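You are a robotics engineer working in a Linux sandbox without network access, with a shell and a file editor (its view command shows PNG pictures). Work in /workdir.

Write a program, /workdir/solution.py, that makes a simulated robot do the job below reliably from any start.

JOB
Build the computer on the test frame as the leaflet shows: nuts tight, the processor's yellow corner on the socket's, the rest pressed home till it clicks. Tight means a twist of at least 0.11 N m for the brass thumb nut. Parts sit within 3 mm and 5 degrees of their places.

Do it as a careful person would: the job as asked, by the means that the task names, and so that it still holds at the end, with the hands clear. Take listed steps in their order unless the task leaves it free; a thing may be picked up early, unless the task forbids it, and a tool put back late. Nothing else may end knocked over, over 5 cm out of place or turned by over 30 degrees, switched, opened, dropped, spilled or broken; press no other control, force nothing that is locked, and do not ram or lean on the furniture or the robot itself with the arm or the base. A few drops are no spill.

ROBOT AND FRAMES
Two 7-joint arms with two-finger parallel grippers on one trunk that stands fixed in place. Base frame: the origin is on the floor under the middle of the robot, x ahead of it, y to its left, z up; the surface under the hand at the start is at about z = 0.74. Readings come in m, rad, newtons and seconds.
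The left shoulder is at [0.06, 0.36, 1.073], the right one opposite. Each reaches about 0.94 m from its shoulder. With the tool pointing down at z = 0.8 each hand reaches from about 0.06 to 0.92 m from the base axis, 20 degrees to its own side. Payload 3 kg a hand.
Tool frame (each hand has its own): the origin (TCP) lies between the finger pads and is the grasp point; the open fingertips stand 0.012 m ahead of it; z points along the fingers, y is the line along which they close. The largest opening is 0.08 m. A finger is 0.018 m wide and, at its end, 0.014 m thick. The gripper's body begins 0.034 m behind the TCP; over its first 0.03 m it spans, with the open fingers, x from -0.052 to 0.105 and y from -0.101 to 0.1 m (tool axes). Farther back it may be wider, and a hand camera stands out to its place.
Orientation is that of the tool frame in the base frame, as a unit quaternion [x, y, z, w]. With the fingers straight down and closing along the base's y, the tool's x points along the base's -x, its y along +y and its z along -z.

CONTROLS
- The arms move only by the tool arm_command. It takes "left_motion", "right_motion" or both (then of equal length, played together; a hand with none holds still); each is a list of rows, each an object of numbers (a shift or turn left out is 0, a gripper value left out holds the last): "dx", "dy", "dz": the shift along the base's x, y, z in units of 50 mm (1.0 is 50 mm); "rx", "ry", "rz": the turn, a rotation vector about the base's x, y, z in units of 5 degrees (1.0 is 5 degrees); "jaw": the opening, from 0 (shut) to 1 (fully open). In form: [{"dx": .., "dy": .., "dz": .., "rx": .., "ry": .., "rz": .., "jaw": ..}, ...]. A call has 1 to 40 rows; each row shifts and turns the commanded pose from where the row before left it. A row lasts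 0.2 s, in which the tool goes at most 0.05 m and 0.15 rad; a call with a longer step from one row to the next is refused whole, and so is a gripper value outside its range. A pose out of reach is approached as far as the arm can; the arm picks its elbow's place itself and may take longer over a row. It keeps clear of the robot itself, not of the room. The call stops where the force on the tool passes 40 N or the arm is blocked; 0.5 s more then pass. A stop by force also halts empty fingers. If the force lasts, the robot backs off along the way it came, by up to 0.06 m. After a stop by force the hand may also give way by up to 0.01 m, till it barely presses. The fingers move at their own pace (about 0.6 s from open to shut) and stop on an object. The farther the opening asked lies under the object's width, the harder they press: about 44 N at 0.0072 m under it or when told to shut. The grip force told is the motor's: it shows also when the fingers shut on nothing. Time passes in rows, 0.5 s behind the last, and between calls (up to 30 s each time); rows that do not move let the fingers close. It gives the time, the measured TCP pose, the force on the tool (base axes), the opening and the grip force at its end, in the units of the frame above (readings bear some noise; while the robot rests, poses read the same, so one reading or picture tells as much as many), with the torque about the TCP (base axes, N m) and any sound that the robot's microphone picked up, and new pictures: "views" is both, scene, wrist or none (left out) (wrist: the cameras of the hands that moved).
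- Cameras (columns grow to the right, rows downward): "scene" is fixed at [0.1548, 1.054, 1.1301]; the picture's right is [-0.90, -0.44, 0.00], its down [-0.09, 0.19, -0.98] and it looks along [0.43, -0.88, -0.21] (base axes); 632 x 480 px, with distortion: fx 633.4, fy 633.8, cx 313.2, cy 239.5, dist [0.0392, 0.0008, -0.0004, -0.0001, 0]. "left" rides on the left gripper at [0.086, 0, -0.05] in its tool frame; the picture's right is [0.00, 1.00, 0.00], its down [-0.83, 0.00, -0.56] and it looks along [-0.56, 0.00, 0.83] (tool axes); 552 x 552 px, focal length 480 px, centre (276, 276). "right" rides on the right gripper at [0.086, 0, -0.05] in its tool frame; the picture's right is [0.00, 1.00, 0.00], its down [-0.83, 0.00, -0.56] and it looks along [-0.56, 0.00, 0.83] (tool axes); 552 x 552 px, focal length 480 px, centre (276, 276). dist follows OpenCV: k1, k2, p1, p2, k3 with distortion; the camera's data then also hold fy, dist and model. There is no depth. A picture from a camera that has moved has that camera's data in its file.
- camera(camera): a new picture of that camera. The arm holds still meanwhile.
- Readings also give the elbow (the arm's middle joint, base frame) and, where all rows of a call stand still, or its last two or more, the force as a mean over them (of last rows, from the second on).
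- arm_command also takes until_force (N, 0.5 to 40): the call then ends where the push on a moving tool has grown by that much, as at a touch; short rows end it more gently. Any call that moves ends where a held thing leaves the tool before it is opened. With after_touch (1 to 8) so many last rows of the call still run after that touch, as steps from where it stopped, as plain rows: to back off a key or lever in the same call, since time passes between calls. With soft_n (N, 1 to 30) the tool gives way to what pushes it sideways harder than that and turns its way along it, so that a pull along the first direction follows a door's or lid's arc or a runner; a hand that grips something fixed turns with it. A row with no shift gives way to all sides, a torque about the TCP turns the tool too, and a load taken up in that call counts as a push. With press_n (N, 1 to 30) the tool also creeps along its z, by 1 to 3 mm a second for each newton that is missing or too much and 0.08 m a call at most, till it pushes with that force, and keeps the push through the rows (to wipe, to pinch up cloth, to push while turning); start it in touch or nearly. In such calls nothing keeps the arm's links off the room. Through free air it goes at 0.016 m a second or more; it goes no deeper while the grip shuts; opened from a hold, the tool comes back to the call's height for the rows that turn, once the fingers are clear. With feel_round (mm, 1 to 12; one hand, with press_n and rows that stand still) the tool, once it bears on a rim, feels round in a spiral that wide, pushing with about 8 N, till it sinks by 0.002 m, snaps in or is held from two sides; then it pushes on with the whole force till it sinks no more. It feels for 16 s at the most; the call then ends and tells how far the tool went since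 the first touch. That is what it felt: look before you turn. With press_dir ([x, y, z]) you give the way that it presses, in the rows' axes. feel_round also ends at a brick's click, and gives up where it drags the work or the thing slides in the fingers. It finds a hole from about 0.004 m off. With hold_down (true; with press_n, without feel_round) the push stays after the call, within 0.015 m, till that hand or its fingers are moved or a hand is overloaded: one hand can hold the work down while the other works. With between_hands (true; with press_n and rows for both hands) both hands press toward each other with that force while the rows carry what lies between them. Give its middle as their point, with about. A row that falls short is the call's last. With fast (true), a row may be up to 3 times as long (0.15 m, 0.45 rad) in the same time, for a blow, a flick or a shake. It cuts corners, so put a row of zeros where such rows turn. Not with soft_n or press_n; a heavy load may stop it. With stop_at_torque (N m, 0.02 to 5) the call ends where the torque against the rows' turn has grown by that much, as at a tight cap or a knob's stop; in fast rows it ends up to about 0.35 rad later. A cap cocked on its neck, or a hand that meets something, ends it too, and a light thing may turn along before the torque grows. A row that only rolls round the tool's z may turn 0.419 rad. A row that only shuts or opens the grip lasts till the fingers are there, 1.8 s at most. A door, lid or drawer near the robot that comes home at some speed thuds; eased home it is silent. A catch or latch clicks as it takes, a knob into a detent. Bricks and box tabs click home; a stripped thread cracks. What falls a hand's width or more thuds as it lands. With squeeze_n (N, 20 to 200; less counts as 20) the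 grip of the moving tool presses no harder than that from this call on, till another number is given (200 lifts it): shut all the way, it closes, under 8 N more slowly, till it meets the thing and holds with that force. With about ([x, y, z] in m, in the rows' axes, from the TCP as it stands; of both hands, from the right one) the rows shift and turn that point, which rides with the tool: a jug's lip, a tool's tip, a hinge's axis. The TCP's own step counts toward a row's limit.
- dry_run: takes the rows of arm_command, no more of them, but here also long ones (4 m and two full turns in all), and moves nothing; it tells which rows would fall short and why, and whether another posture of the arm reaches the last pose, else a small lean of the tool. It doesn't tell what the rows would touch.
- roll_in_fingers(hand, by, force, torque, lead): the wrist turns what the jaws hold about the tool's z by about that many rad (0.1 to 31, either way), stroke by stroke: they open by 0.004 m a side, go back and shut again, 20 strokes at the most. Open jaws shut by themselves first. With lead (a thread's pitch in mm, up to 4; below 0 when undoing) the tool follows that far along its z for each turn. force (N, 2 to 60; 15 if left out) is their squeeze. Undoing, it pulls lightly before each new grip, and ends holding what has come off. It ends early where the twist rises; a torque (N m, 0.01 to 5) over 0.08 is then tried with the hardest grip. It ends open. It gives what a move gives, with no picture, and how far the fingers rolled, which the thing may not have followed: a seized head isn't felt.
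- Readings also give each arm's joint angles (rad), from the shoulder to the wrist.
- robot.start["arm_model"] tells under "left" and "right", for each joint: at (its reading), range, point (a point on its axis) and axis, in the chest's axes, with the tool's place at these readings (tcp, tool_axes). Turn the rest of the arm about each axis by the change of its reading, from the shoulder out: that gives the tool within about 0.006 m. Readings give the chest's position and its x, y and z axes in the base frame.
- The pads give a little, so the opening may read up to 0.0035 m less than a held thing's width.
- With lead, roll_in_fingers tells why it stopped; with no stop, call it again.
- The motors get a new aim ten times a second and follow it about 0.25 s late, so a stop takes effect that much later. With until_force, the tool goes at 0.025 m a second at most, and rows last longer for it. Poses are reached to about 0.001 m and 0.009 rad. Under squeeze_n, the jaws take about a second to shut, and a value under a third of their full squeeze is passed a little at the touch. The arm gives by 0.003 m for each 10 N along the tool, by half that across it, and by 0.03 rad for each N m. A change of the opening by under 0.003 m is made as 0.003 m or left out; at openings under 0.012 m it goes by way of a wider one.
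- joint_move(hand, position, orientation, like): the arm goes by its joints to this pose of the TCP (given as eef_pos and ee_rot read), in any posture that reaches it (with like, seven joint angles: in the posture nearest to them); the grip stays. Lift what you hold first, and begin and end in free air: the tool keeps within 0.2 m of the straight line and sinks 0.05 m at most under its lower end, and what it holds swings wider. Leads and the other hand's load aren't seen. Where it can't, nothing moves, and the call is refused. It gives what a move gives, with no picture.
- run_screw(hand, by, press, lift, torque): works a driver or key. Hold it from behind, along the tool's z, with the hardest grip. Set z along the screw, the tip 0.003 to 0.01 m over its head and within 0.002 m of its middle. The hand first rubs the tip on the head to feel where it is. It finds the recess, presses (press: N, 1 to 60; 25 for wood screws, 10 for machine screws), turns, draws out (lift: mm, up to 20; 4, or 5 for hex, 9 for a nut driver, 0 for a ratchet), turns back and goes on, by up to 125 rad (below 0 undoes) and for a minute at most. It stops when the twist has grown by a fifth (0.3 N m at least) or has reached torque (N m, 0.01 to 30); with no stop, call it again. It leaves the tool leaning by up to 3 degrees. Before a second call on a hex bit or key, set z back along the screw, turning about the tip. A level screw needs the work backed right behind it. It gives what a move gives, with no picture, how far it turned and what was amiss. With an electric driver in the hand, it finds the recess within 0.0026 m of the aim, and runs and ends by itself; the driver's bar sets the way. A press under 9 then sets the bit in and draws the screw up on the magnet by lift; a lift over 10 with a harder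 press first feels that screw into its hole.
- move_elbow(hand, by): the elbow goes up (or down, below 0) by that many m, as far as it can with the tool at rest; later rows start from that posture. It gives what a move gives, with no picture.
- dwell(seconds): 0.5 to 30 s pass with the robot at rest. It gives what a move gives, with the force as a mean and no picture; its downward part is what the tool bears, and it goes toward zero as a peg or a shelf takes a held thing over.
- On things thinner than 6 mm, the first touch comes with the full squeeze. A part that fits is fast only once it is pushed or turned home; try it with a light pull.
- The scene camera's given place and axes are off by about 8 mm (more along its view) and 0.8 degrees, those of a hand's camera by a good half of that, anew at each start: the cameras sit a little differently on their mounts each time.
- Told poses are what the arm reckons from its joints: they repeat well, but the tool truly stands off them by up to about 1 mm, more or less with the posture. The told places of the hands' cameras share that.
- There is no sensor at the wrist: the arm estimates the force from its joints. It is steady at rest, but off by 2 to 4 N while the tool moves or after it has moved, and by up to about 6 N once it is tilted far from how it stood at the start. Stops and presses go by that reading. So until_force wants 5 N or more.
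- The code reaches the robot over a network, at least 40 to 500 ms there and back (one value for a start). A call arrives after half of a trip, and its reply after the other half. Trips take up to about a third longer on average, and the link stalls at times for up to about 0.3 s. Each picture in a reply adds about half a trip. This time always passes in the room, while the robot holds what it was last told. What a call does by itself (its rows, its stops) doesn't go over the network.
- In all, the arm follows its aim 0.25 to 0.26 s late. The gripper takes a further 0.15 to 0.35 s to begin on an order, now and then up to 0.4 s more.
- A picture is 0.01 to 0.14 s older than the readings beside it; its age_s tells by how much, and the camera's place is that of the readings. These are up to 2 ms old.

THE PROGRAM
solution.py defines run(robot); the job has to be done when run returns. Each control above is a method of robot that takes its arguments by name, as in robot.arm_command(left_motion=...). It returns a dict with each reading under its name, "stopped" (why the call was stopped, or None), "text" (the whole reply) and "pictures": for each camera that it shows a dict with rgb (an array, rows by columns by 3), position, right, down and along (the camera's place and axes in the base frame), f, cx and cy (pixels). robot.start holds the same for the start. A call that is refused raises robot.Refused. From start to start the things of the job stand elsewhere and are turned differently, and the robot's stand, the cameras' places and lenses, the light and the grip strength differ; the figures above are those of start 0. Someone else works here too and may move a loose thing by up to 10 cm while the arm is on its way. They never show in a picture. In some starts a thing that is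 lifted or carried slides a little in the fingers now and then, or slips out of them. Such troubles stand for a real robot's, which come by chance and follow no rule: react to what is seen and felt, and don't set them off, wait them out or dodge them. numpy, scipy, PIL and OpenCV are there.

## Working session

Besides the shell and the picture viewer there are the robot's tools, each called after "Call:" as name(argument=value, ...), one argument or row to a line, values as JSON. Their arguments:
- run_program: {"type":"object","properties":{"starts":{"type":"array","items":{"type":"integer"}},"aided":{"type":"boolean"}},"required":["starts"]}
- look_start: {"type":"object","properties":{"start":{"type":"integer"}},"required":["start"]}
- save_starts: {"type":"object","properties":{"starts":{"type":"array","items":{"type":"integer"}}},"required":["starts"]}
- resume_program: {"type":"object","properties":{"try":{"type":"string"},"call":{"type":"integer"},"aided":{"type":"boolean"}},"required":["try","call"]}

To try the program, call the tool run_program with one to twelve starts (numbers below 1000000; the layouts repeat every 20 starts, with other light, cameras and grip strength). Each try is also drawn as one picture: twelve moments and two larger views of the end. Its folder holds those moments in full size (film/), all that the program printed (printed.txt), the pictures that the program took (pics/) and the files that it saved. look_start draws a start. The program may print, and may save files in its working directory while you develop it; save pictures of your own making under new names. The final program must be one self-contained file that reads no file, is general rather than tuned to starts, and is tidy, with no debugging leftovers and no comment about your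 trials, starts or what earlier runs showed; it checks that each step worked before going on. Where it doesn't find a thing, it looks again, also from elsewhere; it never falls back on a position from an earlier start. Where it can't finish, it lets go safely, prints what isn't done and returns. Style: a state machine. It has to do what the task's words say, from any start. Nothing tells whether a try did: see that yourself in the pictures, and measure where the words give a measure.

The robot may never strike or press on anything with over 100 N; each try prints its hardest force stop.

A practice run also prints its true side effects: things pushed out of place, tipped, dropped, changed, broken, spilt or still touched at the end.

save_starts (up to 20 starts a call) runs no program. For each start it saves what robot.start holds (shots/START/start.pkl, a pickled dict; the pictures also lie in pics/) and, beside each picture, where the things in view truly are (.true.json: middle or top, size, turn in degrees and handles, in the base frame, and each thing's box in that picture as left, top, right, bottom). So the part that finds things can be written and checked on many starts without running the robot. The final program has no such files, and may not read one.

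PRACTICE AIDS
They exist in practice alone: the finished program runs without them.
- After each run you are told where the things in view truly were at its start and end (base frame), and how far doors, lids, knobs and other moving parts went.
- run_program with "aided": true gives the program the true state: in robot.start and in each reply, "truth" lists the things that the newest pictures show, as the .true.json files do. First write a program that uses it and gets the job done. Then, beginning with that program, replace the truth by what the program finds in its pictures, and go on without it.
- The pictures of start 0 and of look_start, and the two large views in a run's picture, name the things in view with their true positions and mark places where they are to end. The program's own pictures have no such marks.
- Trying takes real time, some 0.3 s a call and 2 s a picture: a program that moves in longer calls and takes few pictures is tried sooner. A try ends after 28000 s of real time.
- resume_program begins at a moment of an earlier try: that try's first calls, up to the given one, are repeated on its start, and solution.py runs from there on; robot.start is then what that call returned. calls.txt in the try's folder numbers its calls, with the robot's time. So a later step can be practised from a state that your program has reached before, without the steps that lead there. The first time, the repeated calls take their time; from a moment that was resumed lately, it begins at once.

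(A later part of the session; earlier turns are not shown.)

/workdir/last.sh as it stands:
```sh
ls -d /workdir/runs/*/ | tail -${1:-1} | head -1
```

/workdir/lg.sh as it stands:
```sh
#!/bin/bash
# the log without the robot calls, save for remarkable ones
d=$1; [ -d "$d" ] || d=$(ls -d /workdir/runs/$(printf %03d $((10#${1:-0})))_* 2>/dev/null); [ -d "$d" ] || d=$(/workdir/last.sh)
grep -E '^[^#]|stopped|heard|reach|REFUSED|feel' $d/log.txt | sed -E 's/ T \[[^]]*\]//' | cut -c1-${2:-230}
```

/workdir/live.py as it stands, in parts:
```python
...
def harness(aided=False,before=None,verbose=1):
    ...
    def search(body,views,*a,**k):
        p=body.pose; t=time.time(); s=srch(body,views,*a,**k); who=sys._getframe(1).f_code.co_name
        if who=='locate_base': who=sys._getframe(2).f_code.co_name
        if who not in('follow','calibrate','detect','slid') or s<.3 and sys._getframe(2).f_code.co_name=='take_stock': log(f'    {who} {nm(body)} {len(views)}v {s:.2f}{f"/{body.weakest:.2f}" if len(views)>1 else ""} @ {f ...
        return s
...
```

```bash
cd /workdir; sed -i "s/if who not in('follow','calibrate','detect','slid')/if who not in('follow','calibrate','detect','slid','track_down')/" live.py; cat > ll.sh <<'EOF'
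#!/bin/bash
/workdir/lg.sh /workdir/runs/$(printf %03d $1)_start$2 ${W:-250} | grep -v 'settled\|detect\|calibrated\|track_down\|follow \|elbow\|measure_base\|examine .* 1v' | sed -E 's/the commanded pose is now.*//; s/\.00//g; s/ real [0-9]+//; s/ 0\.[0-9]s$//'
EOF
chmod +x ll.sh; ./ll.sh 36 60 | sed -n '18,$p' | cut -c1-200 | awk '!/^    examine/ || !(NR>1 && p ~ /^    examine/) {print} {p=$0}' | head -150
```

```text
== pick:mainboard try 1 call 76
    examine mainboard 2v 0.56/0.55 @ 667.43 75.94 771.93 / -89.73 2.85 -8.29 d -0.04 -0.43 0.10 / -0.06 -0.02 0.06
    grip -0.10 0.11 0.21 / -0.19 -0.02 -0.31 398
#90 t=242 l arm_ motion=6 | 671.3 148.1 824.0 ypr -179.7 -8.3 -2.5 F [-0.7, 0.1, -1.2] w 0.0/25 stopped in row 6 (left hand): the held thing left the tool; 
!! TROUBLE pick the left hand was stopped on its way
== recover:mainboard try 2 call 90
== find:mainboard try 2 call 90
    track 3 [[667.  76. 787.] t8 0.35] [[674.  76. 785.] t11 0.25] [[652.  83. 811.] t30 0.14] [[655.  86. 762.] t17 0.13] [[699.  80. 776.] t25 0.13] [[633.  81. 813.] t1 0.12] 50s [([0.668, 0.076, 0
    track 6 [[669.  75. 787.] t9 0.55] [[673.  76. 786.] t11 0.33] [[666.  76. 785.] t6 0.27] [[656.  87. 758.] t20 0.13] [[652.  82. 810.] t30 0.13] 56s [([0.668, 0.076, 0.785], 9)]
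== pick:mainboard try 2 call 107
    examine mainboard 2v 0.55/0.54 @ 666.88 76.81 772.08 / -89.97 2.82 -8.32 d 0.01 -0.20 0.43 / -0.05 -0.05 0.01
    grip -0 0.09 0 / -0.18 0.01 -0.09 393
    plan mainboard 0.39 left hold -73.30 0 29 / -90 0 0 open 36.0 yaw -180 | none | 0.68 left hold -73.30 0 29 / -90 0 0 open 36.0 yaw -180
== insert:mainboard try 2 call 121
    held -0 0.09 0 / -0.18 0.01 -0.09 0.68
    held -0 0.09 0 / -0.18 0.01 -0.09 0.67
    on seat mainboard 0.49 0.61 1.70 / -0.12 -0.07 0.24 0.56
== inspect:mainboard try 2 call 137
    examine mainboard 2v 0.50/0.47 @ 691.75 -5.39 767.71 / -89.85 0.11 0.13 d 0.22 -0.23 0.24 / 0.03 0.06 -0.02
!! TROUBLE inspect the mainboard sits too high
== recover:mainboard try 3 call 142
== inspect:mainboard try 3 call 146
    examine mainboard 2v 0.58/0.51 @ 691.55 -5.76 767.07 / -89.89 0 0.06 d -0.16 -0.29 0.37 / -0.06 0 -0.01
!! TROUBLE inspect the mainboard sits askew
== recover:mainboard try 4 call 151
== find:mainboard try 4 call 151
== pick:mainboard try 4 call 156
== find:mainboard try 4 call 174
== pick:mainboard try 4 call 177
    examine mainboard 2v 0.50/0.47 @ 691.69 -5.51 767.65 / -89.96 0.09 -0.01 d -0.07 -0.57 -0.11 / -0.14 -0.10 0.03
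    grip -0.03 0.04 0.29 / -0.13 0.07 -0.06 396
    plan mainboard 0.70 left hold -73.30 0 29 / -90 0 0 open 36.0 yaw -180 | none | 0.94 left hold -73.30 0 29 / -90 0 0 open 36.0 yaw -180
== insert:mainboard try 4 call 192
    held -0.03 0.04 0.29 / -0.13 0.07 -0.06 0.64
    held -0.03 0.04 0.29 / -0.13 0.07 -0.06 0.62
    on seat mainboard 0.04 0.96 1.19 / 0.34 -0.36 -0.16 0.51
== inspect:mainboard try 4 call 208
    examine mainboard 2v 0.63/0.61 @ 691.42 -5.97 767.18 / -89.45 -0 0.08 d 0.05 0.20 0.47 / 0.18 -0.11 0
    on seat mainboard -0.44 0.30 0.36 / 0.24 0.03 0.08 0.63
== choose:mainboard try 4 call 213
== find:thumb nut try 0 call 213
    track 3 [[753. 217. 754.] t2 0.53] [[756. 162. 754.] t1 0.53] [[752. 272. 758.] t176 0.36] [[752. 272. 754.] t2 0.49] [[754. 217. 758.] t175 0.36] [[758. 162. 753.] t18 0.43] 12s [([0.749, 0.327, 
    track 6 [[755. 162. 754.] t0 0.56] [[758. 162. 754.] t15 0.37] [[759. 163. 754.] t25 0.34] [[756. 162. 758.] t176 0.28] [[756. 162. 757.] t55 0.23] 8s [([0.749, 0.327, 0.752], 0), ([0.751, 0.272, 
== pick:thumb nut try 0 call 229
    examine thumb nut 2v 0.62/0.56 @ 755.41 163.13 745.65 / -68.45 0.18 0.05 d -0.03 0.08 -0.48 / -0.04 0.01 0.74
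    grip 0.56 0.07 -0.14 / 0.02 -0.05 0 398
    plan thumb nut 0.38 left hold 0 0 20.50 / 0 0 0 open 28.0 yaw -73 | none | 0.34 left hold 0 0 20.50 / 0 0 0 open 28.0 yaw -44
== insert:thumb nut try 0 call 244
!! TROUBLE insert TEST DROP
== recover:thumb nut try 1 call 246
== find:thumb nut try 1 call 246
    track 3 [[568.  91. 748.] t92 0.46] [[569.  90. 749.] t159 0.38] [[677. 159. 753.] t2 0.51] [[677. 159. 757.] t178 0.36] [[569.  98. 720.] t2 0.14] 13s [([0.749, 0.327, 0.752], 0), ([0.751, 0.272,
    track 6 [[677. 159. 753.] t1 0.52] [[677. 159. 757.] t178 0.30] [[677. 160. 756.] t60 0.24] [[677. 160. 756.] t83 0.24] 16s [([0.749, 0.327, 0.752], 0), ([0.751, 0.272, 0.752], 0), ([0.676, 0.159,
== pick:thumb nut try 1 call 262
    examine thumb nut 2v 0.61/0.56 @ 676.53 159.81 745.68 / 120.64 0.21 -0.44 d 0.32 -0.24 -0.26 / -0 0.02 -0.43
    grip -0.31 0.08 -0.28 / 0.02 0.05 -0 383
    plan thumb nut 0.26 left hold 0 0 20.50 / 135 0 0 open 28.0 yaw -97 | none | 0.41 left hold 0 0 20.50 / 135 0 0 open 28.0 yaw -44
== insert:thumb nut try 1 call 276
    held -0.31 0.08 -0.28 / 0.02 0.05 -0 0.24
    held -0.31 0.08 -0.28 / 0.02 0.05 -0 0.23
    insert base 3v 0.62/0.60 @ 691.63 -6.82 767.33 / -89.58 -0.07 -0.02 d 0.08 0.03 -0.04 / -0.07 0.02 0.01
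    on seat thumb nut 0.48 0.63 10.46 / -90.34 0.07 0.28 0.61
#283 t=727 l arm_ motion=3 ress_n=8 ss_dir=[0, 0, -1] _round=3 | 613.8 70.5 792.5 ypr -44.7 -1.0 0.2 F [-0.6, -1.5, -1.2] w 14.2/34 the left tool went since the first touch: [-004, 011, -057] stopped 
    on seat thumb nut -0.52 0.30 4.97 / -90.08 0.81 0.59 0.61
== inspect:thumb nut try 1 call 285
    examine thumb nut 2v 0.65/0.64 @ 614.05 70.77 771.53 / 178.85 0.75 0.56 d 0.22 0.04 -0.09 / 0.02 0.04 -3.92
    inspect base 2v 0.63/0.59 @ 691.57 -6.25 767.67 / -89.41 0.06 0.05 d -0.07 0.57 0.34 / 0.06 -0.05 0.17
    on seat thumb nut -0.80 0.30 3.83 / -93.71 0.71 0.54 0.66
== screw:thumb nut try 1 call 290
    arc (np.float64(37.34849000069825), np.float64(3.839724354387525))
#312 t=873 l roll by=3.84 force=15 torque=0.14 lead=0.7 | 613.5 70.8 788.5 ypr -117.1 0.3 0.0 F [-0.1, -1.2, -1.5] w 24.5/0 fingers rolled: 3.316 strokes: 3 stopped: the twist at the wrist rose to the
#316 t=898 l roll by=0.6 force=15 torque=0.14 lead=0.7 | 613.2 70.8 787.9 ypr 14.7 0.0 -0.1 F [0.4, -1.6, -2.0] w 25.4/0 fingers rolled: 0.332 strokes: 2 stopped: the twist at the wrist rose to the to
== inspect:thumb nut try 1 call 318
    examine thumb nut 2v 0.58/0.47 @ 613 70.32 767.38 / -89.20 -0.05 0 d -0.08 -0.06 -0.25 / -0.03 -0.01 0.21
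    inspect base 2v 0.41/0.40 @ 690.37 -6.44 767.96 / -89.34 -0.05 -0.09 d -1.19 -0.19 0.29 / -0.05 0.09 0.07
    on seat thumb nut -0.63 0.49 -0.54 / 0.35 -0.08 0.01 0.56
== choose:thumb nut try 1 call 323
== find:thumb nut try 0 call 323
    track 3 [[750. 327. 757.] t175 0.36] [[752. 272. 757.] t175 0.36] [[752. 272. 753.] t1 0.50] [[750. 327. 753.] t2 0.48] [[739. 315. 779.] t26 0.18] [[740. 316. 784.] t57 0.14] 12s [([0.749, 0.327,
    track 6 [[752. 272. 754.] t0 0.56] [[754. 273. 753.] t19 0.37] [[752. 272. 757.] t177 0.29] [[752. 272. 756.] t58 0.24] [[753. 272. 756.] t58 0.24] 8s [([0.749, 0.327, 0.752], 0), ([0.751, 0.272, 
== pick:thumb nut try 0 call 340
    examine thumb nut 2v 0.62/0.60 @ 751.96 273.03 745.65 / -68.99 -0.11 0.39 d 0.16 -0.18 -0.24 / -0.01 0.01 -0.98
    grip -0.33 0.06 -0.54 / 0.01 -0.13 -0 361
    plan thumb nut 0.33 left hold 0 0 20.50 / -45 0 0 open 28.0 yaw -115 | none | 0.49 left hold 0 0 20.50 / -45 0 0 open 28.0 yaw -134
== insert:thumb nut try 0 call 359
!! TROUBLE insert TEST DROP
== recover:thumb nut try 1 call 365
== find:thumb nut try 1 call 365
    track 3 [[598. 174. 753.] t179 0.54] [[750. 326. 758.] t179 0.39] [[750. 326. 754.] t1 0.51] [[596. 175. 752.] t16 0.38] [[723. 322. 789.] t40 0.21] [[723. 320. 794.] t14 0.10] 15s [([0.749, 0.327
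    track 6 [[597. 174. 754.] t180 0.44] [[597. 174. 750.] t1 0.36] [[596. 174. 750.] t14 0.30] [[598. 174. 753.] t58 0.27] [[597. 174. 754.] t58 0.24] [[599. 174. 747.] t86 0.23] 9s [([0.749, 0.327, 
== pick:thumb nut try 1 call 381
    examine thumb nut 2v 0.38/0.32 @ 596.84 173.83 759.59 / 118.20 0.40 -179.95 d -0.70 0.37 1.48 / -0.01 0 0.04
    grip -0.16 0.09 -0.18 / -0.01 -0.17 -0.07 328
    plan thumb nut 2.59 right hold 0 -1.62 -4.56 / -90 -30 180 open 27.6 yaw -156 | 0.41 left hold 0 0 20.50 / 0 0 0 open 28.0 yaw 0 | 1.02 left hold 0 0 20.50 / 0 0 0 open 28.0 yaw 46
== hand_over:thumb nut try 1 call 400
    held -0.16 0.09 -0.18 / -0.01 -0.17 -0.07 0.41
    examine thumb nut 2v 0.51/0.47 @ 729.18 72.90 942.27 / -1.38 0.15 -45.40 d 0.01 -0.33 0.11 / -0.03 0 1.01
    grip 0.09 0.01 -0.31 / 0.02 -0.12 0 339
== insert:thumb nut try 1 call 419
    held 0.09 0.01 -0.31 / 0.02 -0.12 0 0.32
    held 0.09 0.01 -0.31 / 0.02 -0.12 0 0.34
    insert base 3v 0.44/0.30 @ 690.87 -6.30 767.16 / -89.34 -0.03 0.02 d -0.87 -0.17 -0.27 / -0.03 -0.02 0.01
    on seat thumb nut -0.88 0.70 4.15 / 135.03 0.07 -0.18 0.53
== inspect:thumb nut try 1 call 427
    examine thumb nut 2v 0.63/0.58 @ 767.07 71.90 771.95 / 51.94 0.07 -0.19 d 0.30 -0.06 -0.31 / -0.02 -0 -0.36
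    inspect base 2v 0.52/0.47 @ 690.40 -6.06 767.57 / -89.39 -0.03 0.03 d -0.47 0.24 0.41 / -0.03 -0.03 -0.05 1.4s
    on seat thumb nut -0.13 0.51 4.37 / 141.15 0.08 -0.20 0.62
== screw:thumb nut try 1 call 432
    arc (np.float64(42.80061658397216), np.float64(3.839724354387525))
#454 t=1302 l roll by=3.84 force=15 torque=0.14 lead=0.7 | 767.2 71.9 789.2 ypr -90.6 0.2 -0.3 F [-0.9, -1.6, -2.4] w 24.1/0 fingers rolled: 2.932 strokes: 3 stopped: the twist at the wrist rose to th
#458 t=1326 l roll by=0.6 force=15 torque=0.14 lead=0.7 | 767.2 72.5 788.1 ypr 39.2 -0.1 -0.3 F [-1.1, -1.7, -1.9] w 24.5/0 fingers rolled: 0.035 strokes: 2 stopped: the twist at the wrist rose to the
== inspect:thumb nut try 1 call 460
    examine thumb nut 2v 0.65/0.62 @ 767.01 72.43 767.27 / -89.50 0.03 0.01 d 0.35 -0.14 -0.42 / 0.01 -0.01 -0.11
    inspect base 2v 0.45/0.34 @ 690.38 -5.99 767.29 / -89.24 0 0.03 d -0.02 0.07 -0.28 / 0 -0.03 0.15 3.0s
    on seat thumb nut -0.39 0.66 -0.01 / -0.34 0.04 0.02 0.62
== choose:thumb nut try 1 call 465
== find:processor try 0 call 465
== pick:processor try 0 call 469
    examine processor 2v 0.43/0.42 @ 547.48 -305.78 753.14 / -92 0.03 -0.11 d -0.14 0.25 -0.13 / 0.09 0.07 -0.08
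    grip 0.27 0.02 -0.43 / -0 0.39 -0.31 345
    plan processor 0.37 right hold 0 0 12.40 / 180 0 0 open 49.4 yaw 88 | none | 1.29 right hold 0 0 12.40 / 180 0 0 open 49.4 yaw 91
== insert:processor try 0 call 485
#486 t=1380 r arm_ motion=30 | 545.0 -281.4 890.2 ypr 35.7 -0.2 0.2 F [-1.3, -1.4, 1.3] w 26.3/0 heard: thud stopped in row 11 (right hand): the held thing left the tool; 
!! TROUBLE insert the right hand was stopped on its way
== recover:processor try 1 call 486
== find:processor try 1 call 486
    track 3 [[ 544. -282.  753.] t13 0.61] [[ 545. -283.  752.] t12 0.34] [[ 497. -246.  742.] t89 0.16] [[ 499. -204.  743.] t83 0.16] [[ 599. -171.  819.] t128 0.09] [[ 500. -209.  745.] t77 0.01] 1
    track 6 [[ 545. -282.  753.] t14 0.59] [[ 543. -281.  752.] t25 0.30] [[ 542. -279.  752.] t16 0.28] [[ 490. -253.  736.] t117 0.15] [[ 490. -253.  736.] t118 0.15] 30s [([0.545, -0.282, 0.753], 1
== pick:processor try 1 call 503
    examine processor 2v 0.50/0.47 @ 544.26 -282.74 750.04 / -138.84 -10.61 9.37 d -0.50 0.41 -0.45 / 0.02 -0.08 0.04
!! TROUBLE pick the fingers did not get the processor
== recover:processor try 2 call 511
== find:processor try 2 call 513
    track 3 [[ 543. -281.  752.] t13 0.65] [[ 618. -159.  780.] t157 0.17] [[ 618. -159.  780.] t157 0.17] [[ 499. -195.  743.] t84 0.17] [[ 499. -207.  742.] t84 0.16] [[ 498. -262.  744.] t82 0.05] 
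    track 6 [[ 543. -281.  752.] t14 0.59] [[ 541. -279.  752.] t16 0.29] [[ 490. -249.  736.] t118 0.15] [[ 491. -228.  736.] t117 0.14] [[ 490. -242.  736.] t118 0.14] [[ 490. -242.  736.] t118 0.14
== pick:processor try 2 call 529
    examine processor 2v 0.53/0.51 @ 542.64 -282.23 749.38 / -142.74 -10 10.03 d -0.33 -0.17 0.14 / 0.02 0.05 -0.32
    grip 0.43 -0.01 0.20 / -0.02 0.07 0.11 329
    plan processor 2.32 right hold -0.98 5.99 15.31 / 66 25 0 open 54.5 yaw -77 | none | none
== set_aside:processor try 2 call 538
    on seat processor -179.41 -82.93 -21.80 / -143.08 -0.13 -0.04 0.51
== find:processor try 3 call 548
    track 3 [[636. 190. 745.] t178 0.34] [[636. 190. 745.] t178 0.34] [[773.  97. 734.] t88 0.29] [[764.  98. 734.] t90 0.26] [[732.  99. 734.] t93 0.26] [[727. 100. 734.] t97 0.24] 153s [([0.635, 0.1
    track 6 [[636. 191. 745.] t178 0.32] [[636. 191. 745.] t178 0.32] [[636. 191. 745.] t178 0.32] [[636. 191. 745.] t178 0.32] [[680. 118. 739.] t116 0.24] [[664. 117. 734.] t117 0.21] 26s [([0.635, 
== pick:processor try 3 call 566
    examine processor 2v 0.65/0.59 @ 633.74 189.79 743.28 / -77.26 0.50 178.51 d -2.21 -1.36 -3.46 / -0 0 -0.02
#574 t=1724 l arm_ motion=8 _force=7 | 634.6 189.8 757.4 ypr -166.9 -1.5 -0.3 F [-0.2, -2.6, 0.8] w 50.0/0 stopped in row 8 (left hand): the force on the tool changed by as much as was asked; the comm
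!! TROUBLE pick the fingers met something on their way to the processor
== recover:processor try 4 call 574
== find:processor try 4 call 576
```

```bash
cd /workdir; awk '/^#503 /,/^#576 /' runs/036_start60/log.txt | grep -v 'track_down\|settled\|detect' | sed -E 's/ T \[[^]]*\]//; s/the commanded pose is now.*//' | awk '/^    track/{sub(/\] \[\[.*s \[/,"] ... [")} {print}' | cut -c1-210 | grep -v '^#5[12][0-9] ' | head -90; ./ll.sh 36 60 | sed -n '/find:processor try 4/,$p' | grep -v '^    track 3' | awk '/^    track/{sub(/\] \[\[.*s \[/,"] ... [")} {print}' | cut -c1-200 | head -50
```

```text
#503 shot 146 right find:processor
    track 6 [[ 545. -282.  753.] t14 0.59] ... [([0.545, -0.282, 0.753], 14)]
== pick:processor try 1 real 1784 call 503
#504 t=1474 r arm_ motion=14 | 603.2 -275.6 824.5 ypr 41.1 10.6 -9.2 F [-1.3, -0.3, -0.6] w 41.9/0
#505 shot 147 right pick:processor
    examine processor 1v 0.53 @ 544.76 -283.15 750.49 / -138.87 -10.68 9.34 d 0.34 -0.44 0.37 / 0.04 0.01 0.05 0.6s
#506 t=1477 r arm_ motion=7 | 527.4 -284.7 810.7 ypr 41.2 10.8 -9.5 F [-0.3, -0.1, 1.0] w 41.9/0
#507 shot 148 right pick:processor
    examine processor 2v 0.50/0.47 @ 544.26 -282.74 750.04 / -138.84 -10.61 9.37 d -0.50 0.41 -0.45 / 0.02 -0.08 0.04 0.1s
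    examine processor 2v 0.51/0.49 @ 544.26 -282.70 750.11 / -138.80 -10.51 9.40 d -0.01 0.04 0.07 / 0.04 -0.10 0.05 0.1s
#508 t=1479 r arm_ motion=2 | 528.7 -285.9 800.3 ypr 41.2 10.8 -9.5 F [-1.3, -0.2, 0.8] w 41.9/0
#509 t=1481 r arm_ motion=8 _force=7 | 532.2 -290.2 766.2 ypr 41.2 10.8 -9.5 F [-0.1, -0.4, 1.7] w 41.9/0
!! TROUBLE pick the fingers did not get the processor
== recover:processor try 2 real 1806 call 511
== find:processor try 2 real 1808 call 513
    track 3 [[ 543. -281.  752.] t13 0.65] ... [([0.543, -0.281, 0.752], 14)]
    track 6 [[ 543. -281.  752.] t14 0.59] ... [([0.543, -0.281, 0.752], 14)]
== pick:processor try 2 real 2048 call 529
#530 t=1578 r arm_ motion=13 | 515.8 -337.8 820.2 ypr -77.2 11.8 -5.2 F [-0.4, -0.9, 0.0] w 54.5/0
#531 shot 157 right pick:processor
    examine processor 1v 0.58 @ 542.98 -282.06 749.24 / -142.43 -9.97 10.07 d 0.22 -0.07 -0.33 / -0.04 0.06 -0.01 0.4s
#532 t=1581 r arm_ motion=7 | 551.9 -281.2 809.9 ypr -77.2 11.8 -5.2 F [-1.3, -0.2, 1.0] w 54.5/0
#533 shot 158 right pick:processor
    examine processor 2v 0.53/0.51 @ 542.64 -282.23 749.38 / -142.74 -10.00 10.03 d -0.33 -0.17 0.14 / 0.02 0.05 -0.32 0.1s
    examine processor 2v 0.51/0.47 @ 542.63 -282.24 749.36 / -142.93 -10.01 9.96 d -0.01 -0.01 -0.02 / 0.04 0.05 -0.20 0.1s
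#534 t=1583 r arm_ motion=2 | 550.5 -281.7 800.0 ypr -77.7 11.8 -5.2 F [-1.1, 0.4, 0.2] w 54.5/0
#535 t=1585 r arm_ motion=9 _force=7 | 547.4 -283.0 765.1 ypr -77.7 11.8 -5.2 F [-0.3, 0.1, 0.8] w 54.5/0
#536 t=1586 r arm_ motion=1 | 547.2 -283.1 765.2 ypr -77.7 11.8 -5.2 F [-0.2, 0.0, 0.3] w 36.2/34
#537 shot 159 right pick:processor
    grip 0.43 -0.01 0.20 / -0.02 0.07 0.11 329
#538 t=1589 r arm_ motion=6 | 546.9 -282.9 785.2 ypr -77.7 11.8 -5.3 F [0.0, 0.7, -1.3] w 36.2/34
    plan processor 2.32 right hold -0.98 5.99 15.31 / 66.00 25.00 0.00 open 54.5 yaw -77 | none | none
== set_aside:processor try 2 real 2075 call 538
#539 t=1593 l arm_ motion=10 | 499.7 607.1 979.8 ypr 0.1 -0.1 0.1 F [-1.0, -1.2, -1.4] w 79.9/0
#540 t=1602 r arm_ motion=40 | 496.5 149.4 784.6 ypr 171.0 23.9 -0.4 F [-0.8, -0.3, 0.3] w 36.2/34
#541 t=1604 r arm_ motion=11 | 623.1 189.2 774.0 ypr -166.1 24.9 -0.1 F [-1.5, -0.6, 0.5] w 36.2/34
#542 t=1606 r arm_ motion=2 _force=7 | 622.4 188.2 774.0 ypr -166.1 24.9 -0.1 F [-1.0, 0.2, 0.5] w 36.2/34
#543 t=1606 r arm_ motion=2 | 622.3 188.2 773.9 ypr -166.1 24.9 -0.1 F [-1.1, 0.1, 0.5] w 36.2/34
#544 t=1607 r arm_ motion=2 | 622.3 188.2 773.9 ypr -166.1 24.9 -0.1 F [-1.0, 0.2, 0.5] w 36.2/34
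#545 t=1608 r arm_ motion=2 | 621.8 188.0 774.6 ypr -166.1 24.9 -0.1 F [-1.1, -0.1, 0.4] w 36.2/34
#546 t=1611 r arm_ motion=12 ress_n=5 ss_dir=[0, 0, -1] | 621.8 187.7 761.9 ypr -166.1 24.9 -0.1 F [-0.3, 0.0, 1.0] w 36.2/34
    on seat processor -179.41 -82.93 -21.80 / -143.08 -0.13 -0.04 0.51
#547 t=1612 r arm_ motion=1 | 621.8 187.7 761.9 ypr -166.1 24.9 -0.1 F [-0.3, -0.2, 1.3] w 49.1/0
#548 t=1614 r arm_ motion=5 | 621.6 187.6 796.9 ypr -166.1 24.9 -0.1 F [-2.6, -0.8, -0.4] w 49.1/0
== find:processor try 3 real 2092 call 548
#549 t=1622 r arm_ motion=37 | 501.2 -226.9 979.2 ypr 0.0 0.2 0.1 F [-0.9, -0.3, -0.6] w 49.1/0
#550 t=1623 l arm_ motion=2 | 499.9 607.3 980.9 ypr 0.1 -0.1 0.1 F [-1.5, -1.3, -0.6] w 79.9/0
#551 t=1627 l arm_ motion=17 | 667.6 192.2 980.8 ypr -0.1 33.8 -0.0 F [-1.4, 0.2, -1.3] w 79.9/0
#552 shot 160 left find:processor
    follow processor 1v 0.13 @ 635.23 190.07 754.04 / 123.43 -0.13 -0.04 d 8.85 -2.23 7.44 / -0.00 0.00 -4.37 0.1s
#553 t=1630 l arm_ motion=6 | 645.8 192.9 963.9 ypr -0.2 28.0 0.1 F [-1.5, -1.7, -1.1] w 79.9/0
#554 shot 161 left find:processor
#555 t=1634 l arm_ motion=10 | 574.7 173.4 957.6 ypr 20.1 7.9 0.0 F [-0.6, -2.6, -2.3] w 79.9/0
#556 shot 162 left find:processor
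#557 t=1636 l arm_ motion=2 | 574.7 173.3 957.6 ypr 20.1 7.9 0.0 F [-0.7, -2.7, -2.3] w 79.9/0
#558 t=1638 l arm_ motion=10 | 574.6 211.6 958.0 ypr -19.8 7.8 0.0 F [-1.3, -0.4, -1.0] w 79.9/0
#559 shot 163 left find:processor
    track 3 [[636. 190. 745.] t178 0.34] ... [([0.635, 0.191, 0.746], 0)]
#560 t=1672 l arm_ motion=13 | 670.8 190.7 813.7 ypr 0.0 27.9 0.0 F [-0.5, -0.9, -0.9] w 79.9/0
#561 shot 164 left find:processor
#562 t=1674 l arm_ motion=2 | 671.3 190.0 821.6 ypr 0.0 27.9 0.0 F [-1.0, -3.0, -1.2] w 79.9/0
#563 t=1676 l arm_ motion=10 | 644.9 194.0 822.5 ypr 20.2 7.9 0.1 F [-0.4, -2.4, -1.0] w 79.9/0
#564 shot 165 left find:processor
#565 t=1680 l arm_ motion=10 | 644.5 187.3 822.1 ypr -20.0 7.9 0.1 F [-0.7, -1.9, -0.3] w 79.9/0
#566 shot 166 left find:processor
    track 6 [[636. 191. 745.] t178 0.32] ... [([0.635, 0.191, 0.746], 0)]
== pick:processor try 3 real 2302 call 566
#567 t=1710 r arm_ motion=10 | 500.5 -405.4 979.8 ypr 0.1 0.2 0.2 F [-0.8, 0.1, 0.3] w 49.1/0
#568 t=1716 l arm_ motion=25 | 596.9 227.6 819.1 ypr -166.6 -1.5 -0.4 F [-0.6, -1.6, -0.7] w 50.0/0
#569 shot 167 left pick:processor
    examine processor 1v 0.92 @ 635.95 191.15 746.74 / -77.24 0.50 178.52 d -0.10 0.63 -0.43 / -0.01 -0.00 -0.52 0.3s
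#570 t=1719 l arm_ motion=7 | 636.6 189.5 801.9 ypr -166.6 -1.5 -0.4 F [-0.9, -1.4, -0.2] w 50.0/0
#571 shot 168 left pick:processor
    examine processor 2v 0.65/0.59 @ 633.74 189.79 743.28 / -77.26 0.50 178.51 d -2.21 -1.36 -3.46 / -0.00 0.00 -0.02 0.1s
    examine processor 2v 0.80/0.30 @ 633.71 189.77 743.20 / -77.26 0.50 178.51 d -0.02 -0.02 -0.08 / -0.00 -0.00 -0.01 0.0s
#572 t=1721 l arm_ motion=2 | 633.7 190.1 789.0 ypr -166.9 -1.5 -0.3 F [0.2, 0.1, -1.1] w 50.0/0
#573 t=1722 l arm_ motion=2 | 634.6 189.4 788.0 ypr -167.0 -1.5 -0.4 F [-1.5, -1.2, -0.2] w 50.0/0
#574 t=1724 l arm_ motion=8 _force=7 | 634.6 189.8 757.4 ypr -166.9 -1.5 -0.3 F [-0.2, -2.6, 0.8] w 50.0/0 stopped in row 8 (left hand): the force on the tool changed by as much as was asked; the commanded pose
!! TROUBLE pick the fingers met something on their way to the processor
== recover:processor try 4 real 2338 call 574
#575 t=1725 l arm_ motion=1 | 634.5 189.7 757.4 ypr -167.0 -1.5 -0.3 F [-0.7, -1.1, 0.0] w 58.0/0
#576 t=1727 l arm_ motion=5 | 634.2 189.8 797.6 ypr -166.9 -1.5 -0.3 F [-1.6, -2.2, -1.2] w 58.0/0
== find:processor try 4 call 576
    track 6 [[636. 190. 745.] t178 0.33] ... [([0.635, 0.19, 0.746], 0)]
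== pick:processor try 4 call 592
    examine processor 2v 0.50/0.49 @ 635.82 189.92 746.60 / -76.63 0.51 178.45 d -0.53 0.17 0.49 / -0.02 -0.01 0.43
    examine processor 2v 0.52/0.47 @ 635.74 189.94 746.68 / -76.62 0.49 178.45 d -0.08 0.02 0.08 / -0.02 -0.01 0.01
    grip 0.09 0.02 0.57 / 0.19 0.20 -0.39 355
    plan processor 2.02 left hold 0 5.61 -10.11 / -90 0 -180 open 50.4 yaw 13 | none | none
== set_aside:processor try 4 call 601
    on seat processor -179.02 -82.67 -21.26 / -77.25 0.09 -179.84 0.52
== find:processor try 5 call 606
    track 6 [[627. 191. 745.] t179 0.32] ... [([0.626, 0.191, 0.746], 0)]
== pick:processor try 5 call 623
#625 t=1942 l move by=0.3 | 588.2 227.0 819.8 ypr -166.6 -1.5 -0.3 F [0.0, -1.6, -0.5] w 50.0/0 left hand out of reach, approached as far as the arm can: row 1
    examine processor 2v 0.66/0.49 @ 625.09 189.38 743.19 / -166.97 -1.41 179.61 d -0.23 -0.13 -0.44 / -0 -0 -0.05
    examine processor 2v 0/0 @ 625.09 189.38 743.19 / -166.97 -1.41 179.61 d 0 0 0 / 0 0 0
!! TROUBLE pick the processor is not where it was
== recover:processor try 6 call 628
== find:processor try 6 call 628
    track 6 [[627. 191. 745.] t179 0.33] ... [([0.626, 0.191, 0.746], 0)]
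== pick:processor try 6 call 644
    examine processor 2v 0.62/0.57 @ 625.13 189.68 743.11 / 103.23 -0.25 -178.76 d -1.73 -1.06 -2.96 / 0.02 -0 -0.19
    examine processor 2v 0/0 @ 625.13 189.68 743.11 / 103.23 -0.25 -178.76 d 0 0 0 / 0 0 0
!! TROUBLE pick the processor is not where it was
== recover:processor try 7 call 648
== find:processor try 7 call 648
    track 6 [[627. 191. 745.] t178 0.33] ... [([0.626, 0.191, 0.746], 0)]
== pick:processor try 7 call 664
    examine processor 2v 0.63/0.44 @ 628.02 190.38 743.49 / 13.50 1.53 -179.77 d 1.14 -0.25 -2.92 / -0 -0 1.07
    examine processor 2v 0.64/0.42 @ 628.10 190.40 743.27 / 13.59 1.53 -179.79 d 0.08 0.02 -0.22 / -0.02 -0 0.09
#670 t=2148 l arm_ motion=8 _force=7 | 622.6 188.9 757.0 ypr 13.4 1.3 0.0 F [-1.5, -0.1, -0.5] w 50.0/0 stopped in row 8 (left hand): the force on the tool changed by as much as was asked; the command
!! TROUBLE pick the fingers met something on their way to the processor
== recover:processor try 8 call 670
== find:processor try 8 call 672
    track 6 [[628. 190. 745.] t180 0.31] ... [([0.627, 0.19, 0.746], 0)]
== pick:processor try 8 call 689
    examine processor 2v 0.62/0.52 @ 627.29 190.21 747.22 / -166.58 -0.21 179.87 d 0.21 0.08 0.52 / -0.02 -0.08 -0.09
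    examine processor 2v 0.62/0.52 @ 627.29 190.20 747.21 / -166.55 -0.15 179.89 d -0 -0.01 -0.01 / -0 -0.06 0.03
    grip 0.25 0.10 -0.02 / -0.03 0.09 0.04 353
    plan processor 1.99 left hold 0 0 -10.11 / -90 0 -180 open 50.4 yaw -76 | none | none
== set_aside:processor try 8 call 698
    on seat processor -178.83 -82.87 -21.59 / 12.75 -0.10 -179.99 0.62
== find:processor try 9 call 703
    track 6 [[627. 191. 745.] t179 0.32] ... [([0.626, 0.192, 0.746], 0)]
== pick:processor try 9 call 720
    examine processor 2v 0.61/0.51 @ 626.42 192.21 746.95 / -166.44 -0.28 179.64 d -0.19 0.03 -0.05 / -0.27 -0.10 0.05
    examine processor 2v 0.63/0.51 @ 626.43 192.14 746.86 / -166.38 -0.22 179.83 d 0.01 -0.07 -0.09 / -0.17 -0.11 0.05
    grip -0.39 0.04 0.44 / -0.18 -0.24 0.38 383
    plan processor 2.01 left hold 0 -5.61 -10.11 / -90 0 -180 open 50.4 yaw -76 | none | none
== set_aside:processor try 9 call 730
    on seat processor -209.38 -83.32 -21.65 / -167.93 0.33 179.91 0.63
```

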